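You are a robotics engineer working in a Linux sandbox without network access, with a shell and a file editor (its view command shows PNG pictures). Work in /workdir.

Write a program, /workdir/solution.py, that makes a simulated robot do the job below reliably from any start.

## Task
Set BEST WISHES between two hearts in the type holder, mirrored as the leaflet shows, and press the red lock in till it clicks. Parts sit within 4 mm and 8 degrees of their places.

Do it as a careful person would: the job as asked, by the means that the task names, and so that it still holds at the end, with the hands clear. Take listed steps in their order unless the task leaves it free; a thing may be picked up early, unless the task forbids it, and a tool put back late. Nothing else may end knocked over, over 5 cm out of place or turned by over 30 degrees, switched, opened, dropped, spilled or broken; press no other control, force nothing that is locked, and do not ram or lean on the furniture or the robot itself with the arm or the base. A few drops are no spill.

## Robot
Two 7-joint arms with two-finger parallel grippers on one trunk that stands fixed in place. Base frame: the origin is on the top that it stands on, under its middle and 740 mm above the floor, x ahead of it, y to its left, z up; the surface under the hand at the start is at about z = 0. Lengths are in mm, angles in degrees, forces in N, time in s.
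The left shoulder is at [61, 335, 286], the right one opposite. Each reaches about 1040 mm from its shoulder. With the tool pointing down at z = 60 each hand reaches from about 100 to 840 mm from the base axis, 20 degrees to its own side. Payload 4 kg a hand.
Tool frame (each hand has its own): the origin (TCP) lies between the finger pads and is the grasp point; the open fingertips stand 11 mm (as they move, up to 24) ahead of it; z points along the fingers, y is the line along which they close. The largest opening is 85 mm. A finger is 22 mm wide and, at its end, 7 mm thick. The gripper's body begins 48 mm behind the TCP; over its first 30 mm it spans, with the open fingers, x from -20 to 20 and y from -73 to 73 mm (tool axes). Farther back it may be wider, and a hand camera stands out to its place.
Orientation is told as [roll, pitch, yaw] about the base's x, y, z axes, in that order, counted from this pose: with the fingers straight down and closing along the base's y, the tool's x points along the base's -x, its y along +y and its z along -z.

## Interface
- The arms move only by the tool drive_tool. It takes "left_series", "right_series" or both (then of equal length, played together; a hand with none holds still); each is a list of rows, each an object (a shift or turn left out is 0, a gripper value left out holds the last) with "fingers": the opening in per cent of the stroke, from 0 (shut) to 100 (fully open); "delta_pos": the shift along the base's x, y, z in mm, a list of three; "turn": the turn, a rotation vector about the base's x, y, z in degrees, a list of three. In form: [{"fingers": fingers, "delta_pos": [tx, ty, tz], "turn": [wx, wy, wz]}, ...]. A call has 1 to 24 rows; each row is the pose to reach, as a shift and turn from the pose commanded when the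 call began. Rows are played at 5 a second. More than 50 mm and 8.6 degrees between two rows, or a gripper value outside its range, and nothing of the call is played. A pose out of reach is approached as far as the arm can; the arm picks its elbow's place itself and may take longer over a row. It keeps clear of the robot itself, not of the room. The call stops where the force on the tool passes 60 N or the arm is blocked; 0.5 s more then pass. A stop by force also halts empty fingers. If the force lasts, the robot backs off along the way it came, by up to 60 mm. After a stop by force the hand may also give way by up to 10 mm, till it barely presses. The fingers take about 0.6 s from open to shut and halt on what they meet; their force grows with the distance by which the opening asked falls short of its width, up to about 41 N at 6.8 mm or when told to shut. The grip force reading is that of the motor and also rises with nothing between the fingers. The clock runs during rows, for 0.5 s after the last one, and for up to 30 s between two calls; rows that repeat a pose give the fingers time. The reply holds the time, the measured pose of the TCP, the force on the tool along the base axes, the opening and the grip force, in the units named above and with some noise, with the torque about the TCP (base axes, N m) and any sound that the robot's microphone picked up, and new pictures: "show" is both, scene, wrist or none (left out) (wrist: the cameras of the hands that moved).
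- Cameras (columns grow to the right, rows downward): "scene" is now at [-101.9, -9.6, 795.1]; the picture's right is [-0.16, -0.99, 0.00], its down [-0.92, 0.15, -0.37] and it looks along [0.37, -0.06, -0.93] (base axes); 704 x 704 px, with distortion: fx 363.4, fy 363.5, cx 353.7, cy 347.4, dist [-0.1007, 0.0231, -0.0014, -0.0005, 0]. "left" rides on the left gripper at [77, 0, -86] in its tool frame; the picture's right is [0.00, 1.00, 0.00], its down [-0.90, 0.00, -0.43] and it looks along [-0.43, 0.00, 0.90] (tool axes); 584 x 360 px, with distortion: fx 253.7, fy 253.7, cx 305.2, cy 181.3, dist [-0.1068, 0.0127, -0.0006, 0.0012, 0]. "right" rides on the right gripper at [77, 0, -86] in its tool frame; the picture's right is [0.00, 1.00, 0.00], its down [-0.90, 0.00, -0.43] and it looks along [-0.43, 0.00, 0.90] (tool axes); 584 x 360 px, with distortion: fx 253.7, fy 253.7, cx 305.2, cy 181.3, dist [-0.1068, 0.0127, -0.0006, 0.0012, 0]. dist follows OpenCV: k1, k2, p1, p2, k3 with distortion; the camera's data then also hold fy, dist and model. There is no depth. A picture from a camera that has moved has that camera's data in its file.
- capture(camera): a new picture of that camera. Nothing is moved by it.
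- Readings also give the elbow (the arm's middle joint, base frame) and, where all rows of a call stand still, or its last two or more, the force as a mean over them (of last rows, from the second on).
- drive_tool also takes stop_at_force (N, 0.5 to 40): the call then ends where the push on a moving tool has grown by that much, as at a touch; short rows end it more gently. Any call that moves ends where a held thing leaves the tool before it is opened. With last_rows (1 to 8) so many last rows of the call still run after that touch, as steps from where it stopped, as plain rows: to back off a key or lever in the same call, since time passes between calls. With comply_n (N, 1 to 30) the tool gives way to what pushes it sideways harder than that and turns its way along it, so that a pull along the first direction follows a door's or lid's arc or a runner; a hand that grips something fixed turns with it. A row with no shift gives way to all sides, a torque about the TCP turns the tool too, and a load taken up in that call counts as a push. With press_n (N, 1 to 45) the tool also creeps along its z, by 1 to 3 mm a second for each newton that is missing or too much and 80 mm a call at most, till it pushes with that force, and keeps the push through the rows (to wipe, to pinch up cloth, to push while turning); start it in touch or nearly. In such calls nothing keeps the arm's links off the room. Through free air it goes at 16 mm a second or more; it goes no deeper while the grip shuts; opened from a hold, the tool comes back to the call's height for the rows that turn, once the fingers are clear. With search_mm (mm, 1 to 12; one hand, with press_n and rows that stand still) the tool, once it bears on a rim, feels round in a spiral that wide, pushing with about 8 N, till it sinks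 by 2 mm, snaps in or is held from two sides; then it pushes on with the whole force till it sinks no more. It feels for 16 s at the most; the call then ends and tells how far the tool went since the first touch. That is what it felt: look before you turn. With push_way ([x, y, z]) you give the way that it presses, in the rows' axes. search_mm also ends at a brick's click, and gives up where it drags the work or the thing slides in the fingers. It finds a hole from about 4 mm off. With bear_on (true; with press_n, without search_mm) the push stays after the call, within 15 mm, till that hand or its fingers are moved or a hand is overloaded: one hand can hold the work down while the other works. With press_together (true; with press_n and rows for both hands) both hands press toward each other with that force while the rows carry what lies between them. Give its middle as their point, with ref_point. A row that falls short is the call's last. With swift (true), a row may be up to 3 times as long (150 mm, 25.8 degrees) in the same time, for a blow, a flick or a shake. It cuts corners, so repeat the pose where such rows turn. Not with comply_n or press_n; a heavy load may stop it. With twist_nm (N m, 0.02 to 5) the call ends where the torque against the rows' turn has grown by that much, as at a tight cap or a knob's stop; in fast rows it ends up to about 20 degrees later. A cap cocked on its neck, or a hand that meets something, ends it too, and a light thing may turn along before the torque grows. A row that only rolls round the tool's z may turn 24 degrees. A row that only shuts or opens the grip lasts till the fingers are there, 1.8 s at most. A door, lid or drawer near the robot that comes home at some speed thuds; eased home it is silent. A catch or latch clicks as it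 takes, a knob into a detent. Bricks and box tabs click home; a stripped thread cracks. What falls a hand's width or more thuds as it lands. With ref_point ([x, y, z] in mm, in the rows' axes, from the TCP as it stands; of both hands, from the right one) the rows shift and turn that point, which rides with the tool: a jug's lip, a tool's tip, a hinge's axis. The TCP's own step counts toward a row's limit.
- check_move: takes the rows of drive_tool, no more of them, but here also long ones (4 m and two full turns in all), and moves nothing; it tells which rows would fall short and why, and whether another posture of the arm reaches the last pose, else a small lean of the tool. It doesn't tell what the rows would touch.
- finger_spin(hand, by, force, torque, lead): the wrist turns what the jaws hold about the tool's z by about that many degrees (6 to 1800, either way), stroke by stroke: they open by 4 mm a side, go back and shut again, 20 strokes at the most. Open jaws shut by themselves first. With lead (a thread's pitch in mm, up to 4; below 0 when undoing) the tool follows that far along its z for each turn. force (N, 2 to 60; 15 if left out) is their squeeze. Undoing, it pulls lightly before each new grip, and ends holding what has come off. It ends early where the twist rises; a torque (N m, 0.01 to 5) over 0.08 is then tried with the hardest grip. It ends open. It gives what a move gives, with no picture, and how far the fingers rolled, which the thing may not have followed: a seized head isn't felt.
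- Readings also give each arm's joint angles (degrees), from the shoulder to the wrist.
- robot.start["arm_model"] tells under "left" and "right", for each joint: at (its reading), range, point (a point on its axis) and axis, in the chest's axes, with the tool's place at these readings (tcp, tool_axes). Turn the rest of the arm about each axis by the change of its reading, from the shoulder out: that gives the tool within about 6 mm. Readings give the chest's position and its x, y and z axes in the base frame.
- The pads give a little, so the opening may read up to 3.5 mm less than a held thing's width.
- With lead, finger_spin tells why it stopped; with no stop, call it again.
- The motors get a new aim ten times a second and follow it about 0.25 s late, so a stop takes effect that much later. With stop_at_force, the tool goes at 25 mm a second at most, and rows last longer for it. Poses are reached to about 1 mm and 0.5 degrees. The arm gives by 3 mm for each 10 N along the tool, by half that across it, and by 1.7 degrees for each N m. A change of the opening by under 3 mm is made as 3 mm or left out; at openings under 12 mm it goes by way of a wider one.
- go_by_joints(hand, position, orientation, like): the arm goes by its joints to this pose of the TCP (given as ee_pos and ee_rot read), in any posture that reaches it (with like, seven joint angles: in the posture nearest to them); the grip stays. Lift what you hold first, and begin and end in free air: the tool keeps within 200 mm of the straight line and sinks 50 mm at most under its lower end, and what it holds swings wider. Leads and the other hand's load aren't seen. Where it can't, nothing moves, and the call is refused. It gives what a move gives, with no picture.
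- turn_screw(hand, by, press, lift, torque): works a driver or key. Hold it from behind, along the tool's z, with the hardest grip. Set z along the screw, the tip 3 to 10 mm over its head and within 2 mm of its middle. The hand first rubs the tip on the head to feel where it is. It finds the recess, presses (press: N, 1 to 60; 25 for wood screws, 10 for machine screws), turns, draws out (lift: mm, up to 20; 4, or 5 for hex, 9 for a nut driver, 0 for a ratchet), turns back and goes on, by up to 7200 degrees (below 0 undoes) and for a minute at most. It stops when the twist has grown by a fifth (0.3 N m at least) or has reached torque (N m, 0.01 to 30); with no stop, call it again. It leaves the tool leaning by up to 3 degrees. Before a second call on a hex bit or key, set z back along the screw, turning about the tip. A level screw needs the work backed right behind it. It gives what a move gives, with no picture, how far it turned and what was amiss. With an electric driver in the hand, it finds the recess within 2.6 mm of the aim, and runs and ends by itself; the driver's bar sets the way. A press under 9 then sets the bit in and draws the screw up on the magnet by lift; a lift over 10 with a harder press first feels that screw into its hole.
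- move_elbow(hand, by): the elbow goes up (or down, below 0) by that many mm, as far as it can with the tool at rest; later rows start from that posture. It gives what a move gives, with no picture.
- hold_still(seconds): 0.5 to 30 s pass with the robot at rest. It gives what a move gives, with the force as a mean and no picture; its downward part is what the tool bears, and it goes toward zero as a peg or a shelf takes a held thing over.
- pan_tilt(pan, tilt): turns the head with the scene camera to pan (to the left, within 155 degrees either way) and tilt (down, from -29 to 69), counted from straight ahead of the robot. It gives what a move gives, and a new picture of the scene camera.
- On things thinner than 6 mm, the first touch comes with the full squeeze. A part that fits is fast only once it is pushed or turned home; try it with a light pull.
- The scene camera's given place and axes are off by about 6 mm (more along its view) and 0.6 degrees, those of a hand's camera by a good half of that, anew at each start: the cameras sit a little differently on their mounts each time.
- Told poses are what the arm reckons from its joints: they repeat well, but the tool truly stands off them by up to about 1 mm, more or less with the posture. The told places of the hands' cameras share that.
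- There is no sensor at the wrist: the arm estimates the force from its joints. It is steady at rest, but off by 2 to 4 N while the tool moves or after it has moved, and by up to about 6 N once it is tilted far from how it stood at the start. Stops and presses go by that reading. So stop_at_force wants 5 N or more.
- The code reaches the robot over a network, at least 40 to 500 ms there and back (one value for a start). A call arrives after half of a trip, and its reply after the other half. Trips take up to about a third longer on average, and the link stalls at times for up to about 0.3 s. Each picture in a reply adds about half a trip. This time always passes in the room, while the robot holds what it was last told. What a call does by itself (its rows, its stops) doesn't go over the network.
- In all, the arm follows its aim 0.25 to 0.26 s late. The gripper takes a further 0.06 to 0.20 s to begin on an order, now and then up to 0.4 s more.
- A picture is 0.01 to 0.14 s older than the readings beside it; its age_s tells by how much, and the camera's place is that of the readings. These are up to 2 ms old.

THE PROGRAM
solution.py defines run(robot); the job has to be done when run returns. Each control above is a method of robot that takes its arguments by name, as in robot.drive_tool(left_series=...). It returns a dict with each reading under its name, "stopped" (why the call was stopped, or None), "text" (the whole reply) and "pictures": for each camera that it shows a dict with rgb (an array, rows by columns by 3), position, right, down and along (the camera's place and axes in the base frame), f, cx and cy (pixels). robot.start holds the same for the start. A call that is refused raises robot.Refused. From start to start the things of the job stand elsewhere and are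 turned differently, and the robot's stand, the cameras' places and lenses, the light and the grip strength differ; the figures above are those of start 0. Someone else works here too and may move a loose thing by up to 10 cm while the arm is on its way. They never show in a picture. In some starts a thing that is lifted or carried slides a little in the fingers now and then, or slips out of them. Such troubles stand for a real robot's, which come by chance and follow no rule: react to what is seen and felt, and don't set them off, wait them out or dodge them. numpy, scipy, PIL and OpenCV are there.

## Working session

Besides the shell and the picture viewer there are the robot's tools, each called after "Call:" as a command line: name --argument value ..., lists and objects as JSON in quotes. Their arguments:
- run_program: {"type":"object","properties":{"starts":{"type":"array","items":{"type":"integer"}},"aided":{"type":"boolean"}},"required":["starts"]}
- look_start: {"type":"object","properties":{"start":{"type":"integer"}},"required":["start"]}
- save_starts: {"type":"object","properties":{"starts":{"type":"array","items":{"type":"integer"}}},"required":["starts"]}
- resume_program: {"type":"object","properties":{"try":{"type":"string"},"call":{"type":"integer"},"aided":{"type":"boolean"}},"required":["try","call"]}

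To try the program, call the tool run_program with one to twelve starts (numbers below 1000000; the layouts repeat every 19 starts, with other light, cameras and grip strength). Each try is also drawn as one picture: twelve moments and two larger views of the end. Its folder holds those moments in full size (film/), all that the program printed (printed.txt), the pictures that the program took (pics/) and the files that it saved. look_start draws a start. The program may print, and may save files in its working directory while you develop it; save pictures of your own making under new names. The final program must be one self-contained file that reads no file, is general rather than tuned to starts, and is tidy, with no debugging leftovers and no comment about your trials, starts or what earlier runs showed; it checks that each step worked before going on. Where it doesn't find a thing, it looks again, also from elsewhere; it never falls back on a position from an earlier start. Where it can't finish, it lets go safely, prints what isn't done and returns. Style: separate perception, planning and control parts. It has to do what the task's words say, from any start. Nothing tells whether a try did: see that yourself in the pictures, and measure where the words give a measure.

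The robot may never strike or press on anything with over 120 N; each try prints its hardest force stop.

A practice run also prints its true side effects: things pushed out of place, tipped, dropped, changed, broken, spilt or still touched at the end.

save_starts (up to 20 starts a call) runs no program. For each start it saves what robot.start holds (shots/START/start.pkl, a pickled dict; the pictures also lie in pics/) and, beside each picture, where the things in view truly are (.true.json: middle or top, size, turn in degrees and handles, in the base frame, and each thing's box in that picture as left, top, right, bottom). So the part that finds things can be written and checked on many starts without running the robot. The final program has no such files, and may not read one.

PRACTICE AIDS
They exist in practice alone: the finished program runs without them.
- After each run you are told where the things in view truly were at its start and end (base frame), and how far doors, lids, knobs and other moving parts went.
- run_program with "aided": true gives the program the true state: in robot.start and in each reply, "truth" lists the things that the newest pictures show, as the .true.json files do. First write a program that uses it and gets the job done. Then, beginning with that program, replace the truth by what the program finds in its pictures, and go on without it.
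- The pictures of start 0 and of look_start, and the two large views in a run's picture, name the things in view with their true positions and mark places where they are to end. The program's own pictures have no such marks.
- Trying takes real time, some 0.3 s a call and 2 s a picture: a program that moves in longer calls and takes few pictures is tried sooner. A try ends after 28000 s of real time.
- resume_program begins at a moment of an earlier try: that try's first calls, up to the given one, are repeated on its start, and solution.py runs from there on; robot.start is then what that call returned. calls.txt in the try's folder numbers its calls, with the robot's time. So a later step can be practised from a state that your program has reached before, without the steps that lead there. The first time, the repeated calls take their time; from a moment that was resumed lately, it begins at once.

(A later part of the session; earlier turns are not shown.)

```bash
cd /workdir && cat src/c_planning.py
```

```text
# ======================================================================================
# Planning
# ======================================================================================

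SIDES = {"left": 1, "right": -1}
UPPER_ARM, FOREARM, HAND_LENGTH = 421.0, 314.0, 310.0
LEAST_REACH, MOST_REACH = 250.0, 715.0      # from the shoulder to the wrist
GRIP_DEPTH = 9.5            # how far the pads reach down a piece's body
CLEAR_Z = 45.0              # a carried piece's foot passes over all others at this height
TIP_IN = 10.0               # how far a piece leans as its foot enters the slot
DRAG = 22.0                 # how far a piece is dragged to make room for the fingers
TIP_UP_PITCH = -27.0        # how the tool leans to take a fallen piece that it turns by 90 degrees


# ---- what is where -------------------------------------------------------------------

def place_of(index):
    """A piece's place in the holder's frame."""
    widths = [WIDTH[kind] + 0.15 for kind in LINE]
    return shift(SLOT[1] - sum(widths[:index]) - widths[index] / 2, 0, FLOOR_Z)


def lies_on(piece, other):
    return piece.middle[2] > other.middle[2] + 5 and gap_between([piece.body], [other.body]) < 4


@dataclass
class World:
    """What is known of the things: stock holds the loose pieces, count tells how many are set."""
    posts: list = field(default_factory=list)
    holder: np.ndarray = None
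    leaflet: np.ndarray = None
    cases: list = field(default_factory=list)
    stock: list = field(default_factory=list)
    count: int = 0

    def line(self):
        return [Piece(LINE[index], self.holder @ place_of(index), read=True) for index in range(self.count)]

    def missing(self):
        """The kinds of the pieces that are neither set nor found."""
        return Counter(LINE[self.count:] + SPARES) - Counter(piece.kind for piece in self.stock)

    def tall_blocks(self):
        return self.posts + ([] if self.leaflet is None else [self.leaflet @ LEAFLET_BLOCK])

    def without(self, piece):
        return replace(self, stock=[other for other in self.stock if other is not piece])

    def blocks(self):
        """Everything on the table."""
        pieces = [piece.body for piece in self.stock + self.line()]
        trays = [self.holder @ HOLDER_BLOCKS] + [case @ CASE_BLOCKS for case in self.cases]
        return np.concatenate([self.tall_blocks() + pieces] + trays)

    def coloured_blocks(self):
        """The known things that look like brass or red, by how like a piece they look."""
        marks = [self.holder @ block(*mark, RIM_Z, RIM_Z + 0.5) for mark in (LABEL, RED_MARK)]
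        marks += [] if self.leaflet is None else [self.leaflet @ LEAFLET_SHEET]
        wood = [self.holder @ HOLDER_BLOCKS[-1]] + [case @ wall for case in self.cases for wall in CASE_BLOCKS[1:]]
        return {"pieces": [piece.body for piece in self.stock + self.line()], "marks": marks, "wood": wood}

    def on_holder(self):
        """The loose pieces that lie on the holder or against it, the highest first."""
        room = [self.holder @ block(*HOLDER_TOP, RIM_Z - 5, 80)]
        return sorted((piece for piece in self.stock if gap_between([piece.body], room) < 0),
                      key=lambda piece: -piece.middle[2])

    def neighbours(self, piece, within):
        """The loose pieces near a piece, the nearest first."""
        gaps = {other: gap_between([piece.body], [other.body]) for other in self.without(piece).stock}
        return sorted((other for other in gaps if gaps[other] < within), key=gaps.get)

    def is_covered(self, piece):
        return any(lies_on(other, piece) for other in self.stock)

    def is_in_case(self, piece):
        return abs(piece.lowest - FELT_Z) < 1 and any(
            outside_rectangle(FELT, apply(inverse(case), piece.middle)) < 0 for case in self.cases)

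    def clear_height(self):
        return max([CLEAR_Z] + [2 * piece.middle[2] - piece.lowest + 3 for piece in self.stock])

    def take_in(self, piece):
        """Add a piece to the stock if it is missing, or if another was only taken for it. Tells whether."""
        missing = self.missing()
        doubtful = [other for other in self.stock if other.kind == piece.kind and not other.read]
        if missing and doubtful and not missing[piece.kind]:
            doubtful[0].kind = min(missing, key=lambda kind: abs(WIDTH[kind] - WIDTH[piece.kind]))
        if self.missing()[piece.kind]:
            self.stock.append(piece)
        return piece in self.stock

    def work_area(self, step, margin):
        """Points of the table between the things, or within a margin around them."""
        things = [post[:2, 3] for post in self.tall_blocks()]
        things += [point[:2] for case in self.cases for point in apply(case @ CASE_BLOCKS[0], CUBE)]
        things += [self.holder[:2, 3]]
        points = lattice(range(160, 620, step), range(-520, 521, step), [0])
        return points[outside_hull(np.array(things), points[:, :2]) < margin]

    def free_spots(self):
        """Bare places of the table between the things, with room for the fingers."""
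        spots, blocks = self.work_area(20, 0), self.blocks()
        room = np.array([gap_between([shift(*spot)], blocks) for spot in spots])
        return spots[room >= min(45, np.sort(room)[-12])]


# ---- the arms' reach -----------------------------------------------------------------

class Reach:
    """A simple model of an arm with its elbow up, to choose among poses of the tool."""

    def __init__(self, side, shoulder):
        self.sign, self.shoulder = SIDES[side], shoulder

    def span(self, tool):
        return apply(tool, (0, 0, -HAND_LENGTH)) - self.shoulder

    def slack_yaw(self, tool):
        x, y, _ = self.span(tool)
        return self.sign * 175 + math.degrees(math.atan2(y, x))

    def unwound_yaw(self, tool):
        """The tool's yaw with as many whole turns as leave the wrist least wound."""
        return self.slack_yaw(tool) + wrap(yaw_of(tool) - self.slack_yaw(tool))

    def strain(self, *tools):
        """How near the worst of these poses takes a joint to its limit: 1 at the limit."""
        shares = []
        for tool in tools:
            span = self.span(tool)
            length = np.linalg.norm(span)
            across = unit(np.cross((0, 0, 1), span))
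            cosine = min((FOREARM ** 2 + length ** 2 - UPPER_ARM ** 2) / (2 * FOREARM * length), 1)
            forearm = (cosine * span - math.sqrt(max(1 - cosine ** 2, 0)) * np.cross(span, across)) / length
            hinge = unit(np.cross(forearm, tool[:3, 2]))
            winding = abs(wrap(yaw_of(tool) - self.slack_yaw(tool)))
            shares.append(((2 * length - LEAST_REACH - MOST_REACH) / (MOST_REACH - LEAST_REACH)) ** 4)
            if tool[2, 2] > -0.55:      # for a hand that is nearly level, the elbow swings out
                shares.append(winding / 150)
            else:
                shares += [abs(angle_about(forearm, across, hinge)) / 125,
                           abs(angle_about(hinge, forearm, tool[:3, 2])) / 110,
                           abs(angle_about(tool[:3, 2], hinge, -tool[:3, 1])) / 160, winding / 165]
        return max(shares)

    def eased_out(self, tool):
        """The pose, shifted away from the shoulder if the arm cannot fold far enough for it."""
        x, y, z = self.span(tool)
        lack = math.sqrt(max((LEAST_REACH + 1) ** 2 - z * z, 0)) - math.hypot(x, y)
        return shift(*max(lack, 0) * unit((x, y))) @ tool

    def route(self, start, yaw, end, obstacles, pace):
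        """Poses from start to end, bowed back and up as far as it takes to pass tall obstacles."""
        ways = []
        for bow in ((0, 0, 0), (-60, 0, 20), (60, 0, 20), (-120, 0, 60), (120, 0, 60)):
            way = eased_way(start, end, self.unwound_yaw(end) - yaw, pace, bow)
            way = [self.eased_out(pose) for pose in way[:-1]] + [end]
            gaps = [gap_between(pose @ hand_blocks(STROKE_OF_JAWS), obstacles) for pose in way]
            if min(gaps) >= min(15, gaps[0], gaps[-1]):
                return way
            ways.append((min(gaps), way))
        return max(ways, key=lambda entry: entry[0])[1]


def eased_way(start, end, yaw_change, pace, bow=(0, 0, 0)):
    """Poses from start to end, eased at both ends, at most pace mm apart.

    The way bows upward by as much as the fingers swing down while the tool changes its lean.
    """
    lean = turn_between(turn(z=yaw_change) @ start, end)
    bow = np.add(bow, (0, 0, 45 * (1 - math.cos(math.radians(np.linalg.norm(lean)) / 2))))
    length = distance(start, end) + 2 * np.linalg.norm(bow)
    steps = max(2, math.ceil(1.5 * max(length / pace, math.hypot(yaw_change, *lean) / 8.3)))
    poses = []
    for t in np.arange(1, steps + 1) / steps:
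        share = t * t * (3 - 2 * t)
        pose = turn(z=(share - 1) * yaw_change) @ turn(*(share * lean)) @ turn(z=yaw_change) @ start
        pose[:3, 3] = start[:3, 3] + share * (end[:3, 3] - start[:3, 3] + 4 * (1 - share) * bow)
        poses.append(pose)
    return poses


def in_steps(start, poses, pace):
    """The poses, with more between those that lie over pace mm or a row's turn apart."""
    steps = []
    for a, b in zip([start, *poses], poses):
        count = max(1, math.ceil(max(distance(a, b) / pace, angle(a, b) / 8.5)))
        for share in np.arange(1, count + 1) / count:
            pose = turn(*share * turn_between(a, b)) @ a
            pose[:3, 3] = a[:3, 3] + share * (b[:3, 3] - a[:3, 3])
            steps.append(pose)
    return steps


# ---- looking -------------------------------------------------------------------------

def looking_at(point, yaw, pitch, sight):
    """The tool's pose that has a point at sight in the tool's own frame."""
    return level(*point, yaw) @ turn(y=pitch) @ POINT_DOWN @ shift(*-np.array(sight, float))


def overviews(point, yaws):
    """Poses from which the camera sees about a case's area around a point."""
    return [looking_at((*point[:2], 0), yaw, 0, (38, 0, 140)) for yaw in yaws]


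def side_views(point, yaw):
    """Poses from which the camera sees a point closely and aslant, the better first."""
    return [looking_at(point, yaw + off, pitch, sight) for off in (0, 20, -20, 35, -35)
            for pitch, sight in ((-25, (20, 0, 48)), (-12, (-15, 0, 55)), (0, (-45, 0, 50)))]


def calibration_views(holder):
    return [holder @ level(x, y, z, yaw) @ POINT_DOWN
            for x, y, z, yaw in ((0, 30, 110, 90), (-40, 0, 75, 0), (40, 0, 75, 180), (0, -35, 80, -90))]


# ---- gripping and carrying -----------------------------------------------------------

@dataclass(eq=False)
class Grip:
    """A way to take a piece: the tool's pose, the width between the pads and the opening before."""
    tool: np.ndarray
    span: float
    opening: float
    rise: float
    rough: bool             # whether the pads may meet edges, so that the piece turns as they shut

    @property
    def above(self):
        """The pose from which the fingers slide down along the gripped faces."""
        closing = self.tool[:3, 1]
        up = np.array([0, 0, 1]) - closing[2] * closing
        return shift(*up / up[2] * self.rise) @ self.tool


def fitted_grip(piece, tool, span, blocks):
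    """The grip at this pose with the widest opening that there is room for, or None."""
    rise = max(CLEAR_Z - piece.lowest, 28)
    rough = np.abs(tool[:3, 1] @ piece.pose[:3, :3]).max() < 0.999
    gaps = {play: gap_between(tool @ hand_blocks(round(span + play)), [TABLE_BLOCK, *blocks]) for play in (15, 9, 5)}
    for play, gap in gaps.items():
        if gap >= np.clip(gaps[5] - 0.1, 0.4, play / 8):
            return Grip(tool, span, span + play, rise, rough)
    return None


def setting_hold(kind, way):
    """The tool's pose in the frame of a piece that is to be set, turned by way (0 or 180).

    The pads are wider than a piece, so they end just short of the face that meets its neighbour.
    """
    return level(WIDTH[kind] / 2 - 1.0 - PAD_HALF_WIDTH, 0, BODY_HEIGHT - GRIP_DEPTH + TIP_AHEAD,
                 way) @ POINT_DOWN


class Entry:
    """The poses of a piece, in the holder's frame, on its way into the slot.

    The slot has less play than the arm, so the piece leans: its foot comes down on one rim with
    its lower edge in the slot, that edge goes over to the wall, and the piece rights itself.
    """

    def __init__(self, index, side):
        self.side, self.place = side, place_of(index)
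        place_x, half = self.place[0, 3], WIDTH[LINE[index]] / 2
        self.x = max(place_x - 5, SLOT[0] + half + 1.3)
        self.high, self.low = (shift(min(self.x, place_x - 2.5), 0, z) for z in (CLEAR_Z, RIM_Z + 7))
        self.on_rim = self.on_edge(4.0, (2 * SLOT[3] - 4.0) * math.tan(math.radians(TIP_IN)), TIP_IN)

    def on_edge(self, from_wall, depth, lean):
        return (shift(self.x, self.side * (SLOT[3] - from_wall), RIM_Z - depth) @ turn(x=-self.side * lean)
                @ shift(y=-self.side * BODY_DEPTH / 2))

    def to_rim(self):
        return [shift(z=z) @ self.on_rim for z in (9, 9, 7, 5, 4, 3, 2, 1, 0, -1, -2, -3, -4, -4, -4)]

    def from_rim(self):
        righting = ((4.0, 1.8, 1), (2.6, 1.8, 1), (1.3, 1.8, 1), (0, 2, 1), (-0.2, 2, 0.65),
                    (-0.3, 2, 0.3), (-0.3, 2.5, 0))
        return ([self.on_edge(from_wall, depth, share * TIP_IN) for from_wall, depth, share in righting]
                + [shift(self.x, 0, FLOOR_Z + z) for z in (3, 1.5)]
                + [shift((self.x + self.place[0, 3]) / 2, 0, FLOOR_Z + 1.5)]
                + [shift(z=z) @ self.place for z in (1.5, 1.5, -0.3)])


def ways_to_set(reaches, world, piece):
    """(strain, reach, grip, side of the slot) for each way to take a piece straight to its place,
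    the easiest first."""
    ways = []
    for way in (0, 180) if piece.upright else ():
        hold = setting_hold(piece.kind, way)
        grip = fitted_grip(piece, piece.pose @ hold, BODY_DEPTH, world.without(piece).blocks())
        for reach, side in itertools.product(reaches, (1, -1)) if grip else ():
            entry = Entry(world.count, side)
            ends = [world.holder @ pose @ hold for pose in (entry.place, entry.on_rim)]
            ways.append((reach.strain(grip.tool, *ends), reach, grip, side))
    return sorted((way for way in ways if way[0] < 1), key=lambda way: way[0])


def ways_to_press(reaches, lock):
    """(reach, pose of the tool) for each way to set the shut fingers on the lock, the easiest first."""
    tops = [lock.pose @ level(0, 0, LOCK_HEIGHT + TIP_AHEAD, yaw) @ POINT_DOWN for yaw in (0, 90, 180, 270)]
    return sorted(itertools.product(reaches, tops), key=lambda way: way[0].strain(way[1]))


def pinched_area(hold, half_x, half_z):
    """How much of a face the pad covers."""
    face = lattice(np.arange(0.5 - half_x, half_x), [0], np.arange(0.5 - half_z, half_z))
    x, _, z = apply(inverse(hold), face).T
    return np.sum((np.abs(x) < PAD_HALF_WIDTH) & (z < TIP_AHEAD))


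def holds_on(piece, tips):
    """The ways to hold a piece however it lies, the better first: if tips, to give it a quarter
    turn toward upright, else to put it down flat.

    Each is (the tool's pose, the width between the pads, the piece's pose on the spot where it ends).
    """
    centre = shift(z=height_of(piece.kind) / 2)
    holds = []
    for axes in CUBE_TURNS:
        frame = piece.pose @ centre @ axes
        if frame[2, 2] < 0.57:
            continue
        half_x, half_y, half_z = np.abs(axes[:3, :3]).T @ np.diag(body_of(piece.kind))[:3]
        if tips:
            styles = [(TIP_UP_PITCH, half_x - 2.2 - PAD_HALF_WIDTH * math.cos(math.radians(TIP_UP_PITCH)))]
            rest = shift(z=half_x) @ turn(y=90) @ inverse(centre @ axes)
        else:
            styles = itertools.product((0, 15, -15, 30, -30, 45), (0, 7, -7, 13, -13))
            rest = shift(z=half_z) @ inverse(centre @ axes)
        if tips and rest[2, 2] < axes[2, 2] + 0.5:
            continue
        for (pitch, x), over_foot in itertools.product(styles, (2.2, 6.5, 10)):
            z = over_foot - half_z + PAD_HALF_WIDTH * abs(math.sin(math.radians(pitch)))
            hold = shift(x, 0, z) @ turn(y=pitch) @ shift(z=TIP_AHEAD) @ POINT_DOWN
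            area = pinched_area(hold, half_x, half_z)
            if area >= 30:
                effort = (abs(pitch) + 3 * abs(x) + 3 * abs(over_foot - 4) + 3 * max(80 - area, 0)
                          - 60 * frame[2, 2] - 100 * rest[2, 2])
                holds.append((effort, frame @ hold, 2 * half_y, turn(z=-yaw_of(rest)) @ rest))
    return [hold[1:] for hold in sorted(holds, key=lambda hold: hold[0])]


def rough_holds_on(piece):
    """The ways to pinch a piece from straight above, by faces or edges, the deepest first."""
    axes = sorted(piece.pose[:3, :3].T, key=lambda axis: abs(axis[2]))[:2]
    headings = {round(math.degrees(math.atan2(axis[1], axis[0]))) % 90 for axis in axes}
    holds = []
    for heading, quarter in itertools.product(headings, range(0, 360, 90)):
        frame = level(*piece.middle, heading + quarter)
        half_x, half_y, half_z = apply(inverse(frame) @ piece.body, CUBE).max(0)
        rest = shift(z=half_z) @ inverse(frame) @ piece.pose
        for x, depth in itertools.product((0, 4, -4, 8, -8, 12, -12), np.arange(2, 2 * half_z - 1, 0.8)):
            if abs(x) < half_x + 4:
                holds.append((abs(x) / 4 - depth, frame @ shift(x, 0, half_z - depth + TIP_AHEAD) @ POINT_DOWN,
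                              2 * half_y, rest))
    return [hold[1:] for hold in sorted(holds, key=lambda hold: hold[0])]


def is_handy(reaches, world, piece):
    """Whether an arm can set a piece from where it is, or turn it up if it lies."""
    if piece.upright:
        return piece.kind in SPARES or any(way[0] < 0.85 for way in ways_to_set(reaches, world, piece))
    return any(reach.strain(tool) < 0.8 and fitted_grip(piece, tool, span + 10, world.blocks())
               for tool, span, _ in holds_on(piece, tips=True) for reach in reaches)


def ways_to_shift(reaches, world, piece, home=None):
    """Yield (reach, grip, goal) for ways to take a piece to its home, or else to a free spot where
    it is handier. A fallen piece is given a quarter turn toward upright where that can be done."""
    spots = sorted(world.free_spots(), key=lambda spot: np.linalg.norm(spot - piece.pose[:3, 3]))
    goals = [[level(*spot, yaw) for yaw in range(0, 360, 30)] for spot in spots] if home is None else [[home]]
    rest_of_world = world.without(piece)
    blocks = rest_of_world.blocks()
    holds = holds_on(piece, tips=False) + holds_on(piece, tips=True)
    for tool, span, rest in sorted(holds, key=lambda hold: -round(hold[2][2, 2])) + rough_holds_on(piece):
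        hold = rest @ inverse(piece.pose) @ tool
        for reach in sorted(reaches, key=lambda reach: reach.strain(tool)):
            grip = reach.strain(tool) < 1 and fitted_grip(piece, tool, span, blocks)
            for choices in goals if grip else ():
                goal = min(choices, key=lambda goal: reach.strain(goal @ hold))
                if (reach.strain(goal @ hold) < (0.8 if home is None else 1)
                        and gap_between(goal @ hold @ hand_blocks(round(span + 10)), blocks) > 1
                        and (grip.rough or is_handy(reaches, rest_of_world, Piece(piece.kind, goal @ rest)))):
                    yield reach, grip, goal @ rest
                    goals.sort(key=lambda choices: distance(choices[0], goal) < 60)
                    break


def ways_to_drag(reaches, world, piece):
    """(reach, start, end) for ways in which the shut fingers can drag a piece by its top, away
    from the others: the poses of the tool, the best first."""
    others = world.without(piece)
    blocks, bodies = others.blocks(), [other.body for other in others.stock + others.line()]
    corners = apply(piece.body, CUBE)
    top = corners[corners[:, 2] > corners[:, 2].max() - 2].mean(0)
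    ways = []
    for heading in yaw_of(world.holder) + np.arange(0, 360, 45):
        along = turn(z=heading)[:3, 0]
        path = [shift(*along * DRAG * share) @ piece.body @ np.diag([0.7, 0.7, 0.7, 1]) for share in (0.3, 0.6, 1)]
        if gap_between(path, blocks) < 0:
            continue
        for reach, ahead, yaw in itertools.product(reaches, (0, 4, 8), range(0, 360, 90)):
            tool = level(*top + along * ahead + (0, 0, TIP_AHEAD), heading + yaw) @ POINT_DOWN
            if reach.strain(tool) < 0.9 and gap_between(tool @ hand_blocks(0), blocks) > 0.4:
                ways.append((reach.strain(tool) - gap_between(path[-1:], bodies), reach, tool,
                             shift(*along * DRAG) @ tool))
    return [way[1:] for way in sorted(ways, key=lambda way: way[0])]
```

```bash
cd /workdir && sed -n 1,310p src/d_control.py
```

```text
# ======================================================================================
# Control
# ======================================================================================

ROWS_PER_CALL, ROW_SHIFT, ROW_TURN = 24, 49.0, 8.55
FREE_PACE, CARRY_PACE, NEAR_PACE, FEEL_PACE = 46.0, 25.0, 12.0, 4.5     # mm a row
LOOK_OPENING, LEAST_HELD = 70.0, 6.0
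REST_POSTURE = [-29, 3, 0, 97, 0, 80, 100]                             # joint angles, with the elbow up
PRESS_FORCES = (15, 25, 35, 45)
MOST_IDLE_STEPS = 30                                                   # in a row that get no piece set


class Trouble(Exception):
    """A step did not work out."""


class Arm:
    """One arm with its gripper and its camera."""

    def __init__(self, robot, side, world):
        self.robot, self.side, self.world = robot, side, world
        chest = np.array(robot.start["chest position"])
        self.reach = Reach(side, chest + (*robot.start["arm_model"][side]["point"][0][:2], 0))
        self.rest = level(350, SIDES[side] * 490, 340, SIDES[side] * 110) @ POINT_DOWN
        self.mount = None       # how its camera truly sits, once that is known
        self.grip = None        # how it took the piece that it holds
        self.clicked = False    # whether something has been heard to click under it
        self.hindered = True    # whether its posture is in doubt till it has been to rest
        self.read(robot.start)
        self.aim, self.yaw = self.pose, yaw_of(self.pose)

    def read(self, reply):
        self.reply = reply
        self.pose = shift(*reply[self.side + "_ee_pos"])
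        self.pose[:3, :3] = Rotation.from_euler("xyz", reply[self.side + "_ee_rot"], degrees=True).as_matrix()
        self.pose = self.pose @ POINT_DOWN
        self.width, self.joints = reply[self.side + "_width"], np.array(reply[self.side + "_joint angles"])
        self.clicked |= bool(re.search(r"heard:.*(snap|click)", reply.get("text", "")))

    def rows(self, poses):
        """Poses as shifts and turns from the aim. The turns run on past half a turn."""
        rows, last = [], np.zeros(3)
        for pose in poses:
            short = turn_between(self.aim, pose)
            last = min((short + laps * unit(short) for laps in (0, -360, 360)),
                       key=lambda vector: np.linalg.norm(vector - last))
            rows.append({"delta_pos": (pose[:3, 3] - self.aim[:3, 3]).tolist(), "turn": last.tolist()})
        return rows

    def set_aim(self, pose):
        self.yaw += wrap(yaw_of(pose) - yaw_of(self.aim))
        self.aim = pose

    def follow(self, poses, opening=None, **options):
        """Play poses as rows. Tells whether all of them were played."""
        fingers = {} if opening is None else {"fingers": 100 * opening / STROKE_OF_JAWS}
        poses = in_steps(self.aim, poses, ROW_SHIFT)
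        while poses:
            rows = self.rows(poses[:ROWS_PER_CALL])
            fitting = next((i for i in range(1, len(rows))
                            if math.dist(rows[i - 1]["turn"], rows[i]["turn"]) > ROW_TURN), len(rows))
            part, poses = poses[:fitting], poses[fitting:]
            series = [{**row, **fingers} for row in rows[:fitting]]
            self.read(self.robot.drive_tool(**{self.side + "_series": series}, **options))
            stopped = self.reply["stopped"] or "out of reach" in self.reply["text"]
            if stopped:
                reached = int(np.argmin([distance(p, self.pose) + angle(p, self.pose) for p in part]))
                part = part[:reached] + [self.pose]
            for pose in part:
                self.set_aim(pose)
            if self.grip and ("left the tool" in self.reply["text"] or self.width < LEAST_HELD):
                self.grip = None
                raise Trouble(f"a piece slipped out of the {self.side} hand")
            if stopped:
                return False
        return True

    def arrive(self, way, opening):
        """Follow a way through free air and come to rest at its end."""
        end = way[-1]
        if not self.follow(way + [end] * 2, opening) or distance(self.pose, end) > 4 or angle(self.pose, end) > 2.5:
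            self.set_aim(self.pose)
            self.hindered = True
            raise Trouble(f"the {self.side} hand did not get where it was sent")
        self.aim = shift(*0.2 * (self.pose[:3, 3] - self.aim[:3, 3])) @ self.aim

    def move(self, pose, opening=None):
        """Go a short way, straight."""
        self.arrive(eased_way(self.aim, pose, wrap(yaw_of(pose) - self.yaw), NEAR_PACE), opening)

    def way_to(self, start, yaw, end):
        return self.reach.route(start, yaw, end, self.world.tall_blocks(), CARRY_PACE if self.grip else FREE_PACE)

    def travel(self, pose, opening=None):
        """Go a long way, over all that lies on the table."""
        self.arrive(self.way_to(self.aim, self.yaw, pose), opening)

    def can_travel(self, *poses):
        """Ask the robot whether the arm gets through these poses, one after the other."""
        way, start, yaw = [], self.aim, self.yaw
        for end in poses:
            leg = self.way_to(start, yaw, end)
            way += leg[::-math.ceil(len(leg) / (ROWS_PER_CALL // len(poses)))][::-1]
            start, yaw = end, self.reach.unwound_yaw(end)
        try:
            reply = self.robot.check_move(**{self.side + "_series": self.rows(way)})
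        except self.robot.Refused:
            return False
        return "every row is in reach" in reply["text"]

    def feel_to(self, pose, force):
        """Go slowly toward a pose. Tells whether the way was free."""
        return self.follow(eased_way(self.aim, pose, 0, FEEL_PACE) + [pose], stop_at_force=force)

    def rise(self):
        """Go straight up till the fingers, and what they hold, are over all pieces."""
        lowest = min(apply(self.aim @ pad, CUBE)[:, 2].min() for pad in finger_blocks(round(self.width))[:2])
        lack = self.world.clear_height() + (14 if self.grip else 6) - lowest
        if lack > 1:
            self.move(self.reach.eased_out(shift(z=lack) @ self.aim))

    def set_jaws(self, opening):
        self.follow([self.aim] * 4, opening)

    def take(self, grip):
        """From above a piece, go down around it and shut the fingers."""
        if not self.feel_to(grip.tool, 9):
            raise Trouble("the fingers met something on their way down")
        self.set_jaws(0)
        if not (LEAST_HELD if grip.rough else grip.span - 2.8) < self.width < grip.span + 2.8:
            self.set_jaws(grip.opening)
            raise Trouble(f"the fingers shut to {self.width:.1f} mm instead of {grip.span:.1f}")
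        self.grip, self.clicked = grip, False

    def release(self):
        self.grip = None
        self.set_jaws(self.width + 9)
        self.rise()

    def touch(self, tool):
        """Go down in small steps, a little past a pose, till the tool meets something."""
        self.follow(in_steps(self.aim, [shift(z=-3) @ tool], 1.2), stop_at_force=6)

    def put_down(self, tool):
        """Carry the piece to where the tool is to be, lower it till it rests, and let it go."""
        self.travel(shift(z=CLEAR_Z) @ tool)
        if self.feel_to(shift(z=6) @ tool, 9):
            self.touch(tool)
        self.release()

    def let_go(self):
        """Put back what the hand holds, or put it down here if that has failed before, and get clear."""
        self.rise()
        if self.grip:
            tool = self.grip.tool
            self.grip = replace(self.grip, tool=shift(z=tool[2, 3] - self.aim[2, 3]) @ self.aim)
            self.put_down(tool)

    def drag(self, start, end):
        self.travel(shift(z=35) @ start, 0)
        if self.feel_to(shift(z=6) @ start, 9):
            self.touch(start)
            self.feel_to(shift(z=self.aim[2, 3] - end[2, 3]) @ end, 15)
        self.rise()

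    def press(self, top):
        """With shut fingers, press ever harder where the tool at top just touches, till it clicks."""
        self.travel(shift(z=15) @ top, 0)
        self.clicked = False
        self.touch(top)
        for force in PRESS_FORCES:
            if not self.clicked and distance(self.pose, top) < 5:
                self.follow([self.aim] * 8, press_n=force)
        self.follow(in_steps(self.aim, [shift(z=45) @ self.aim] * 3, NEAR_PACE))
        self.set_aim(self.pose)
        self.rise()

    def go_to_rest(self):
        """Go to the resting place, and by the joints into the resting posture if the arm ends in another."""
        if distance(self.aim, self.rest) > 10:
            by_rows = not self.is_wound() and self.can_travel(self.rest)
            above = self.reach.eased_out(shift(z=max(self.rest[2, 3] - self.aim[2, 3], 0)) @ self.aim)
            way = self.way_to(self.aim, self.yaw, self.rest) if by_rows else eased_way(self.aim, above, 0, CARRY_PACE)
            self.follow(way + way[-1:], LOOK_OPENING)
        if distance(self.pose, self.rest) > 10 or np.abs(self.joints - REST_POSTURE).max() > 30:
            self.read(self.robot.go_by_joints(hand=self.side, position=self.rest[:3, 3].tolist(),
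                                              orientation=[0, 0, yaw_of(self.rest)], like=REST_POSTURE))
            self.aim, self.yaw = self.pose, yaw_of(self.pose)
        self.hindered = False

    def is_wound(self):
        """Whether the arm has got into a posture that the planner's model of it does not cover."""
        return self.hindered or self.joints[5] < 0 or np.abs(self.joints[[0, 2, 4]]).max() > 125

    def look(self):
        view = View(self.robot.capture(camera=self.side)["pictures"][self.side], self.mount)
        return view.without(self.pose @ hand_blocks(round(self.width))[:7])


class Body:
    """The two arms. One works at a time, while the other rests out of its way."""

    def __init__(self, robot, world):
        self.arms = [Arm(robot, side, world) for side in SIDES]
        self.reaches = [arm.reach for arm in self.arms]
        self.world, self.busy = world, self.arms[0]
        world.posts = [POST_BLOCK] + [shift(*reach.shoulder[:2]) @ POST_BLOCK for reach in self.reaches]

    def use(self, reach):
        self.busy = self.arms[self.reaches.index(reach)]
        for arm in self.arms:
            if arm is not self.busy or arm.is_wound():
                arm.go_to_rest()
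        return self.busy

    def nearest_to(self, point):
        return sorted(self.reaches, key=lambda reach: level_distance(reach.shoulder, point))

    def go_to_rest(self):
        for arm in self.arms:
            arm.go_to_rest()

    def look_from(self, poses, reaches):
        """A view from the first of these poses that one of the arms gets to, or None."""
        for reach, wanted in itertools.product(reaches, poses):
            pose = reach.eased_out(wanted)
            if (reach.strain(pose) < 1 and distance(pose, wanted) < 0.25 * pose[2, 3]
                    and gap_between(pose @ hand_blocks(LOOK_OPENING), self.world.tall_blocks()) > 15
                    and self.use(reach).can_travel(pose)):
                self.busy.travel(pose, LOOK_OPENING)
                return self.busy.look()
        return None


class Surveyor:
    """Moves the cameras about to bring what is known of the world up to date."""

    def __init__(self, robot, body, world):
        self.robot, self.body, self.world = robot, body, world
        self.lost = True        # whether the holder and the cases have to be looked for from afar
        self.rounds = 0

    def take_stock(self, hint):
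        """Find everything anew. Pieces that are not in the cases are first looked for at hint."""
        world, former = self.world, self.world.stock
        self.rounds += 1
        if self.lost:
            self.find_furniture()
        self.lost = True
        for arm in self.body.arms:
            if arm.mount is None:
                self.calibrate(arm)
        holder_views = self.survey_holder()
        seen = [piece for index in range(len(world.cases)) for piece in self.survey_case(index)]
        self.lost = False

        world.stock = []
        for piece in seen:
            earlier = next((other for other in former if is_unmoved(piece, other)), None if former else piece)
            if earlier:
                world.take_in(squared_to(earlier.pose, piece))
        line = world.line()
        unseen = [piece for piece in line if not any(stands_in_place(view, piece) for view in holder_views)]
        if unseen and world.missing():
            self.inspect(holder_views[0], unseen[0].middle + (0, 0, 15))
        self.search([hint] + [other.middle for other in former if not any(is_unmoved(piece, other) for piece in seen)])
        gone = [piece for piece in unseen if not world.is_covered(piece)]
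        if gone:
            world.count = line.index(gone[0])
            world.stock += [piece for piece in line[world.count:] if piece not in gone]
            self.search([gone[0].middle])

    def wide_views(self):
        self.body.go_to_rest()
        yield View(self.robot.capture(camera="scene")["pictures"]["scene"])
        for pan in (20, -20, 0):
            yield View(self.robot.pan_tilt(pan=pan, tilt=62)["pictures"]["scene"])
        for y in (200, 0, -200):
            view = self.body.look_from([level(300, y, 300, yaw) @ POINT_DOWN for yaw in (180, 90, -90)],
                                       self.body.nearest_to((300, y)))
            if view:
                yield view

    def find_furniture(self):
        """Find the holder, the cases and the leaflet roughly."""
        holder, cases = None, []
        for view in self.wide_views():
            if self.world.leaflet is None:
                self.world.leaflet = spot_leaflet(view, (500, 0), 650)
            if holder is None:
                holder = spot_holder(view, (350, 0), 550, self.world.count)
            cases += [case for case in spot_cases(view, (350, 0), 700)
                      if all(distance(case, other) > 130 for other in cases)]
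            if holder is not None and len(cases) >= 2 and self.world.leaflet is not None:
                break
        if holder is None:
            raise Trouble("the type holder is nowhere to be seen")
        self.world.holder, self.world.cases = holder, cases

    def calibrate(self, arm):
        poses = sorted(calibration_views(self.world.holder),
                       key=lambda pose: abs(arm.reach.unwound_yaw(pose)))
        views = [view for pose in poses if (view := self.body.look_from(
            [pose @ turn(z=off) for off in (0, 25, -25, 45, -45)], [arm.reach]))]
        guess = spot_holder(max(views, key=lambda view: view.pose[2, 3]),
                            self.world.holder[:2, 3], 260, self.world.count) if len(views) > 2 else None
        fit = guess is not None and fit_mount(views, guess)
        if not fit:
            raise Trouble(f"the {arm.side} camera's views of the holder do not agree")
```

```bash
cd /workdir && sed -n 311,600p src/d_control.py; cat src/z_dev.py; cat tmp/x_force.py
```

```text
        arm.mount, self.world.holder = fit

    def look_over(self, tray, x=0):
        """A view from above of the holder or a case; from the other side in every other round."""
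        yaws = yaw_of(tray) + np.array([90, -90, 65, 115, -65, -115, 30, 150, -30, -150]) * (-1) ** self.rounds
        view = self.body.look_from(overviews(apply(tray, (x, 0, 0)), yaws), self.body.nearest_to(tray[:3, 3]))
        if not view:
            raise Trouble("no hand gets over the holder or a case")
        return view

    def survey_holder(self):
        """Find the holder exactly. Gives two views of it."""
        views = [self.look_over(self.world.holder, x) for x in (30, -30)]
        guess = spot_holder(views[1], self.world.holder[:2, 3], 260, self.world.count)
        if guess is None:
            raise Trouble("the holder is not where it was")
        self.world.holder = guess
        self.confirm_holder(views[1])
        return views

    def confirm_holder(self, view, held=()):
        holder = fit_holder(view.without([piece.body for piece in (*self.world.line(), *held)]), self.world.holder)
        if holder is None:
            raise Trouble("the holder is not where it was")
        self.world.holder = holder

    def survey_case(self, index):
        """Find a case exactly. Gives the pieces that stand in it."""
        case = self.world.cases[index]
        view = self.look_over(case)
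        found = spot_cases(view, case[:2, 3], 180, 1.5, yaw_of(case) + np.arange(-7, 8))
        if not found:
            raise Trouble("a type case is not where it was")
        self.world.cases[index] = case = found[0]
        return [squared_to(case, piece) for piece in find_pieces(view, WIDTH, apply(case, (0, 0, FELT_Z)), 125)
                if self.world.is_in_case(piece)]

    def search(self, places):
        """Look for the missing pieces around these places, and then all over the work area."""
        world, visited, bare = self.world, [], []
        trays = [tray[:3, 3] for tray in (*world.cases, world.holder)]
        for place in (*places, *trays, *world.work_area(130, 60)):
            if not world.missing() or any(level_distance(place, other) < 70 for other in visited):
                continue
            visited.append(place)
            yaws = 180 + np.array([30, -30, 75, -75, 120, -120]) * (-1) ** self.rounds
            view = self.body.look_from(overviews(place, yaws), self.body.nearest_to(place))
            while view and world.missing():
                spots = [spot for spot in odd_spots(view, world.coloured_blocks())
                         if level_distance(spot, place) < 150
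                         and all(level_distance(spot, other) > 15 for other in bare)]
                if not spots:
                    break
                spot = min(spots, key=lambda spot: level_distance(spot, place))
                if not self.inspect(view, spot):
                    bare.append(spot)

    def inspect(self, overview, spot):
        """Look at a spot from all sides, and take in the missing piece that lies there, if one does."""
        world, reaches = self.world, self.body.nearest_to(spot)
        slack = reaches[0].slack_yaw(shift(*spot) @ POINT_DOWN)
        views = [view for off in (-135, -45, 45, 135)
                 if (view := self.body.look_from(side_views(spot, slack + off), reaches))]
        piece = len(views) > 1 and find_fallen([overview] + views, world.missing(), spot,
                                               world.coloured_blocks(), [TABLE_BLOCK, *world.blocks()])
        taken = bool(piece) and world.take_in(piece)
        self.body.busy.rise()
        return taken


class Compositor:
    """Does the job, piece by piece, and takes stock again whenever a step goes wrong."""

    def __init__(self, robot):
        self.robot, self.world = robot, World()
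        self.body = Body(robot, self.world)
        self.surveyor = Surveyor(robot, self.body, self.world)
        self.hint = np.array([350, 0, 0])   # where to look first while the stock is out of date, else None
        self.homes = {}                     # where the spare letters stood at first
        self.failed = []                    # the poses of the tool at which it failed to take a piece
        self.deep_enough = BODY_DEPTH - 0.5     # the opening that tells a piece's depth from its height
        self.locked = self.checked = False

    # ---- taking and moving a piece ---------------------------------------------------

    def is_promising(self, grip):
        return sum(distance(grip.tool, tool) < 3 and angle(grip.tool, tool) < 8 for tool in self.failed) < 2

    def is_misjudged(self, piece, span, width):
        """Whether the fingers tell that the space or the lock lies a quarter turn from how it seemed."""
        if piece.kind not in (SPACE, LOCK) or round(span) not in (BODY_HEIGHT, BODY_DEPTH):
            return False
        self.deep_enough = np.clip(self.deep_enough, width - 0.85, width + 0.85)
        return (width > self.deep_enough) != (round(span) == BODY_DEPTH)

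    def pick(self, arm, piece, grip):
        """Take a piece and lift it. Gives its pose in the tool's frame, or None if it lay otherwise."""
        arm.travel(grip.above, grip.opening)
        self.failed.append(grip.tool)
        if piece.read:
            seen = fit_piece(arm.look(), piece.kind, piece.pose)
            if seen.score < LIKELY or distance(seen.pose, piece.pose) > 4:
                raise Trouble(f"the {piece.kind} is not where it was")
            grip = replace(grip, tool=seen.pose @ inverse(piece.pose) @ grip.tool)
            piece.pose = seen.pose
        arm.take(grip)
        self.failed.pop()
        self.world.stock.remove(piece)
        if self.is_misjudged(piece, grip.span, arm.width):
            self.world.stock.append(piece.look_alike(1))
            arm.release()
            return None
        held = inverse(grip.tool) @ shift(*grip.tool[:3, 3] - arm.pose[:3, 3]) @ piece.pose
        held = shift(y=-Piece(piece.kind, held).middle[1]) @ held
        if piece.read:
            seen = fit_piece(arm.look(), piece.kind, arm.pose @ held)
            if seen.score >= LIKELY and distance(seen.pose, arm.pose @ held) < 2:
                held[:3, 3] = (inverse(arm.pose) @ seen.pose)[:3, 3]
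        arm.move(grip.above)
        return held

    def insert(self, arm, kind, held, entry):
        """Carry a piece to the holder and set it at the end of the line."""
        def tool_for(pose):
            return self.world.holder @ pose @ inverse(held)

        def confirm_holder():
            self.surveyor.confirm_holder(arm.look(), [Piece(kind, arm.pose @ held)])

        arm.travel(tool_for(entry.high))
        confirm_holder()
        if distance(arm.aim, tool_for(entry.high)) > 1:
            arm.move(tool_for(entry.high))
        if not arm.feel_to(tool_for(entry.low), 9):
            raise Trouble(f"the {kind} met something over its place")
        confirm_holder()
        arm.follow([tool_for(pose) for pose in entry.to_rim()], stop_at_force=7)
        slid = arm.pose[2, 3] - tool_for(entry.on_rim)[2, 3]
        if not -2.5 < slid < 7:
            raise Trouble(f"the {kind} did not find the slot's rim")
        held = shift(z=slid) @ held
        arm.follow([tool_for(pose) for pose in entry.from_rim()], stop_at_force=14)
        if distance(arm.pose, tool_for(entry.place)) > 2.5:
            raise Trouble(f"the {kind} did not go down to its place")
        self.world.count += 1
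        arm.release()
        self.locked = kind == LOCK and arm.clicked
        view = arm.look()
        if not all(stands_in_place(view, piece) for piece in self.world.line()[-1:]):
            raise Trouble(f"the {kind} is not seen in its place")

    def try_to_set(self, piece):
        """Take a piece straight to its place. Tells whether there was a way to do so."""
        if not piece.read or self.world.is_covered(piece) or self.world.without(piece).on_holder():
            return False
        for _, reach, grip, side in ways_to_set(self.body.reaches, self.world, piece):
            entry, hold = Entry(self.world.count, side), inverse(piece.pose) @ grip.tool
            ends = [self.world.holder @ pose @ hold for pose in (entry.on_rim, entry.place)]
            if self.is_promising(grip) and (arm := self.body.use(reach)).can_travel(grip.tool, *ends):
                held = self.pick(arm, piece, grip)
                if held is not None:
                    self.insert(arm, piece.kind, held, entry)
                return True
        return False

    def try_to_shift(self, piece, home=None):
        """Take a piece to its home or a handier spot. Tells whether there was a way to do so."""
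        for reach, grip, goal in itertools.islice(ways_to_shift(self.body.reaches, self.world, piece, home), 40):
            end = goal @ inverse(piece.pose) @ grip.tool
            if self.is_promising(grip) and (arm := self.body.use(reach)).can_travel(grip.tool, end):
                held = self.pick(arm, piece, grip)
                if held is not None:
                    arm.put_down(goal @ inverse(held))
                    self.hint = goal[:3, 3]
                return True
        return False

    def try_to_drag(self, piece):
        """Drag a piece away from the others. Tells whether there was a way to do so."""
        for reach, start, end in ways_to_drag(self.body.reaches, self.world, piece)[:20]:
            if (arm := self.body.use(reach)).can_travel(start, end):
                self.hint = end[:3, 3]
                arm.drag(start, end)
                return True
        return False

    def make_handy(self, pieces):
        """Shift one of these pieces, or what lies on it; else make room for the fingers."""
        near = [other for piece in pieces for other in self.world.neighbours(piece, 30)]
        on_top = [other for other in near if any(lies_on(other, piece) for piece in pieces)]
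        for attempt, choices in ((self.try_to_shift, on_top + pieces), (self.try_to_drag, pieces),
                                 (self.try_to_shift, near)):
            if any(map(attempt, choices)):
                return
        raise Trouble(f"no hand gets at the {pieces[0].kind}")

    # ---- the steps of the job --------------------------------------------------------

    def take_stock(self):
        self.body.busy.let_go()
        self.surveyor.take_stock(self.hint)
        self.hint = None
        for piece in self.world.stock:
            if piece.kind in SPARES and piece.read:
                self.homes.setdefault(piece.kind, piece.pose)

    def set_next(self):
        kind, strays = LINE[self.world.count], self.world.on_holder()
        pieces = [piece for piece in self.world.stock if piece.kind == kind]
        if not pieces and not strays:
            raise Trouble(f"no {kind} is to be seen")
        pieces = [piece for piece in pieces if not (piece.read and self.world.is_in_case(piece))] or pieces
        if not any(self.try_to_set(piece) for piece in pieces):
            self.make_handy(strays or pieces)

    def check_line(self):
        views = self.surveyor.survey_holder()
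        for piece in self.world.line():
            if not any(stands_in_place(view, piece) for view in views):
                raise Trouble(f"the {piece.kind} is not seen in its place")

    def press_lock(self):
        self.check_line()
        for reach, top in ways_to_press(self.body.reaches, self.world.line()[-1]):
            if (arm := self.body.use(reach)).can_travel(top):
                arm.press(top)
                self.locked = arm.clicked
                break
        if not self.locked:
            raise Trouble("the lock did not click")

    def check_result(self):
        self.check_line()
        self.checked = True

    def upset_spares(self):
        """The spare letters that have been knocked over, turned, or taken out of their case."""
        def is_upset(piece):
            turned = wrap(yaw_of(piece.pose) - yaw_of(self.homes[piece.kind]), 180 if piece.kind in TWO_WAY else 360)
            return not piece.read or abs(turned) > 22 or not self.world.is_in_case(piece)

        return [piece for piece in self.world.stock if piece.kind in self.homes and is_upset(piece)]

    def put_spare_back(self):
        piece = self.upset_spares()[0]
        home = self.homes[piece.kind]
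        if not (piece.read and self.try_to_shift(piece, squared_to(piece.pose, Piece(piece.kind, home)).pose)):
            self.make_handy([piece])

    def open_steps(self):
        """What is still to be done, in its order, each with the step that works toward it."""
        steps = [(self.world.count < len(LINE), self.set_next, "setting " + ", ".join(LINE[self.world.count:])),
                 (not self.locked, self.press_lock, "pressing the lock home"),
                 (self.upset_spares(), self.put_spare_back, "putting a spare letter back"),
                 (not self.checked, self.check_result, "checking the finished line")]
        return [(step, words) for is_open, step, words in steps if is_open]

    def attempt(self, step):
        try:
            step()
        except (Trouble, self.robot.Refused) as trouble:
            print(f"Looking again: {trouble}")
            self.hint = self.body.busy.pose[:3, 3] if self.hint is None else self.hint

    def work(self):
        most_set = idle_steps = 0
        while self.open_steps() and idle_steps < MOST_IDLE_STEPS:
            self.attempt(self.open_steps()[0][0] if self.hint is None else self.take_stock)
            idle_steps = 0 if self.world.count > most_set else idle_steps + 1
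            most_set = max(most_set, self.world.count)

    def finish(self):
        """Get the hands empty and clear, and tell how the job stands."""
        for arm in self.body.arms:
            for step in (arm.let_go, arm.go_to_rest):
                with suppress(Trouble, self.robot.Refused):
                    step()
        undone = [words for _, words in self.open_steps()]
        print("Not done: " + "; ".join(undone) + "." if undone else "The line is set and the lock has clicked.")


def run(robot):
    compositor = Compositor(robot)
    try:
        compositor.work()
    finally:
        compositor.finish()


# ---- dev logging (not part of the final file)
import sys, traceback
np.set_printoptions(precision=2, suppress=True, linewidth=200)
_log = open("log.txt", "w")
_J = [None]; _truth = [None]
def L(*a): print(*a, file=_log, flush=True)
def _P(p): return None if p is None else np.r_[p[:3, 3], yaw_of(p)]
def _who():
    f = sys._getframe(2); n = []
    while f and len(n) < 3:
        if f.f_code.co_name not in ("w", "<lambda>", "<listcomp>", "<genexpr>"): n.append(f.f_code.co_name)
        f = f.f_back
    return "<".join(n)
def _wrap(owner, name, after):
    g = owner[name] if isinstance(owner, dict) else getattr(owner, name)
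    def w(*a, **k):
        r = g(*a, **k); after(r, *a, **k); return r
    if isinstance(owner, dict): owner[name] = w
    else: setattr(owner, name, w)
_STD = ("time", "left_", "right_", "chest", "head", "left joints", "right joints")
def _f(r, arm, poses, opening=None, **o):
    extra = [l for l in arm.reply["text"].split("\n") if not l.startswith(_STD)]
    L(f"{arm.reply['time']:6.1f}", arm.side[0], _who(), len(poses), _P(arm.pose), "err", arm.pose[:3, 3] - poses[-1][:3, 3], "F", np.array(arm.reply[arm.side+"_contact_force"]), "w", arm.width,
      "j", np.round(arm.reply[arm.side + "_joint angles"]).astype(int), o or "", extra or "")
_wrap(Arm, "follow", _f)
_wrap(Compositor, "__init__", lambda r, j, robot: _J.__setitem__(0, j))
_wrap(globals(), "fit_holder", lambda r, v, g, *a, **k: L("   holder", _P(r), None if r is None else _P(inverse(g) @ r)))
_wrap(globals(), "fit_mount", lambda r, v, g: L("   mount", r and (r[0][:3, 3], turn_between(np.eye(4), r[0]), _P(r[1]))))
_wrap(globals(), "spot_holder", lambda r, *a: L("   spot", _P(r)))
_wrap(globals(), "find_pieces", lambda r, *a: L("   found", [(p.kind, _P(p.pose).round(0).tolist(), round(float(p.score), 3)) for p in r]))
def _fp(r, v, kind, g, *a, **k):
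    who = _who()
    if "find_" not in who and "in_both" not in who and not ("stands_in" in who and r.score > .9 and distance(r.pose, g) < 1.2 and "insert" not in who):
        d = inverse(g) @ r.pose
        L("   piece", who.split("<")[0], kind, round(r.score, 3), "d", d[:3, 3], turn_between(np.eye(4), d), "inH", _P(inverse(_J[0].world.holder) @ r.pose))
_wrap(globals(), "fit_piece", _fp)
def _ti(self, *a): L("TROUBLE", _J[0].world.count, *a); print(f"[{_J[0].world.count} t={_J[0].body.busy.reply['time']:.0f}]", end=" ")
_wrap(Arm, "can_travel", lambda r, arm, *p: r or L("   CANNOT", arm.side, _who(), [(_P(x).round(), round(arm.reach.strain(x), 2)) for x in p], _chk[0][:300]))
_wrap(Arm, "look", lambda r, arm: L("   look", arm.side, _who(), _n[0]))
_chk = [""]; _n = [0]
T_LIMIT = 4000
def _D(p): return p and (p.kind, p.middle.round(1).tolist(), "zaxis", p.pose[:3, 2].round(2).tolist(), round(yaw_of(p.pose)), round(float(p.score), 2), p.read)
def _near(pt):
    T = _J[0].body.busy.reply.get("truth") or []
    return [(t["name"], t["centre"], t["tilt"], t["yaw"]) for t in T if math.dist(t["centre"][:2], pt[:2]) < 30]
_wrap(globals(), "find_fallen", lambda r, v, kinds, near, *a: L("   FALLEN", len(v), list(kinds), near.round(), "->", _D(r), _near(near)))
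_wrap(globals(), "odd_spots", lambda r, *a: L("   odd", np.round(r).astype(int)[..., :2].tolist()[:12] if r else r))
_wrap(Compositor, "take_stock", lambda r, j: L("STOCK", j.world.count, "missing", dict(j.world.missing())))
def _att(r, j, step):
    L("STEP done", step.__name__, j.world.count)
    if j.body.busy.reply["time"] > T_LIMIT: raise TimeoutError
_wrap(Compositor, "attempt", _att)
_wrap(Arm, "put_down", lambda r, arm, tool: print(f"(put {math.degrees(math.acos(-tool[2,2]*.99999)):.0f})", end=" "))
_wrap(Arm, "drag", lambda r, *a: print("(drag)", end=" "))
_wrap(Arm, "take", lambda r, arm, g: g.rough and print("(rough)", end=" "))
_wrap(Compositor, "is_misjudged", lambda r, j, p, s, w: r and print(f"(misjudged {s:.0f} {w})", end=" "))
import builtins
_last = [None, 0]
def print(*a, **k):
    if a and isinstance(a[0], str) and a[0].startswith("Looking again: "):
        _last[:] = a[0], _last[1] + 1 if _last[0] == a[0] and "forced" not in a[0] and "slipped" not in a[0] else 0
        builtins.print(a[0][15:].replace("a piece slipped out of the", "SLIP"), end="; ")
        if _last[1] >= 4: raise TimeoutError
    else: builtins.print(*a, **k)
Trouble.__init__ = _ti
_run = run
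def run(robot):
    _wrap(robot, "check_move", lambda r, **k: _chk.__setitem__(0, r["text"]))
    _wrap(robot, "go_by_joints", lambda r, **k: L("   JOINTS", k["hand"], r["stopped"], r[k["hand"] + "_joint angles"]))
    _wrap(robot, "capture", lambda r, **k: _n.__setitem__(0, _n[0] + 1))
    try: _run(robot)
    except TimeoutError: print("time limit")
    except Exception: traceback.print_exc(file=sys.stdout, limit=-3)
    print("t", round(_J[0].body.busy.reply["time"]))
    T = robot.capture(camera="scene").get("truth")
    if T:
        H = [t for t in T if t["name"] == "type holder"][0]
        H = level(*H["centre"][:2], 0, H["yaw"]) @ shift(y=-38)
        for t in T: L("truth", t["name"], _P(inverse(H) @ level(*t["centre"], t["yaw"])), t["tilt"], t["foot_top_z"])

# ---- dev: open the fingers on the way now and then, to practise the recovery
T_LIMIT = 2600; P_DROP = 0.5
_rng = [None]; _dropped = set()
_travel = Arm.travel
def _tr(arm, pose, opening=None):
    if _rng[0] is None: _rng[0] = np.random.default_rng(int(abs(arm.robot.start['pictures']['scene']['position'][0]) * 1000))
    n = arm.world.count
    if arm.grip and sys._getframe(1).f_code.co_name == "insert" and n not in _dropped:
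        _dropped.add(n)
        if _rng[0].random() < P_DROP or LINE[n] in (SPACE, LOCK):
            way = arm.way_to(arm.aim, arm.yaw, pose); k = int(_rng[0].integers(1, len(way) - 1))
            way = (way + [pose] * 5)
            if k > 18: arm.follow(way[:k - 8]); way = way[k - 8:]; k = 8
            rows = arm.rows(way[:k + 3])
            for r in rows[k:]: r["fingers"] = 36
            try: arm.read(arm.robot.drive_tool(**{arm.side + "_series": rows}))
            except arm.robot.Refused: return _travel(arm, pose, opening)
            for p in way[:k + 1] + [arm.pose if arm.reply["stopped"] else way[k + 2]]: arm.set_aim(p)
            arm.grip = None
            raise Trouble("forced")
    _travel(arm, pose, opening)
Arm.travel = _tr
```

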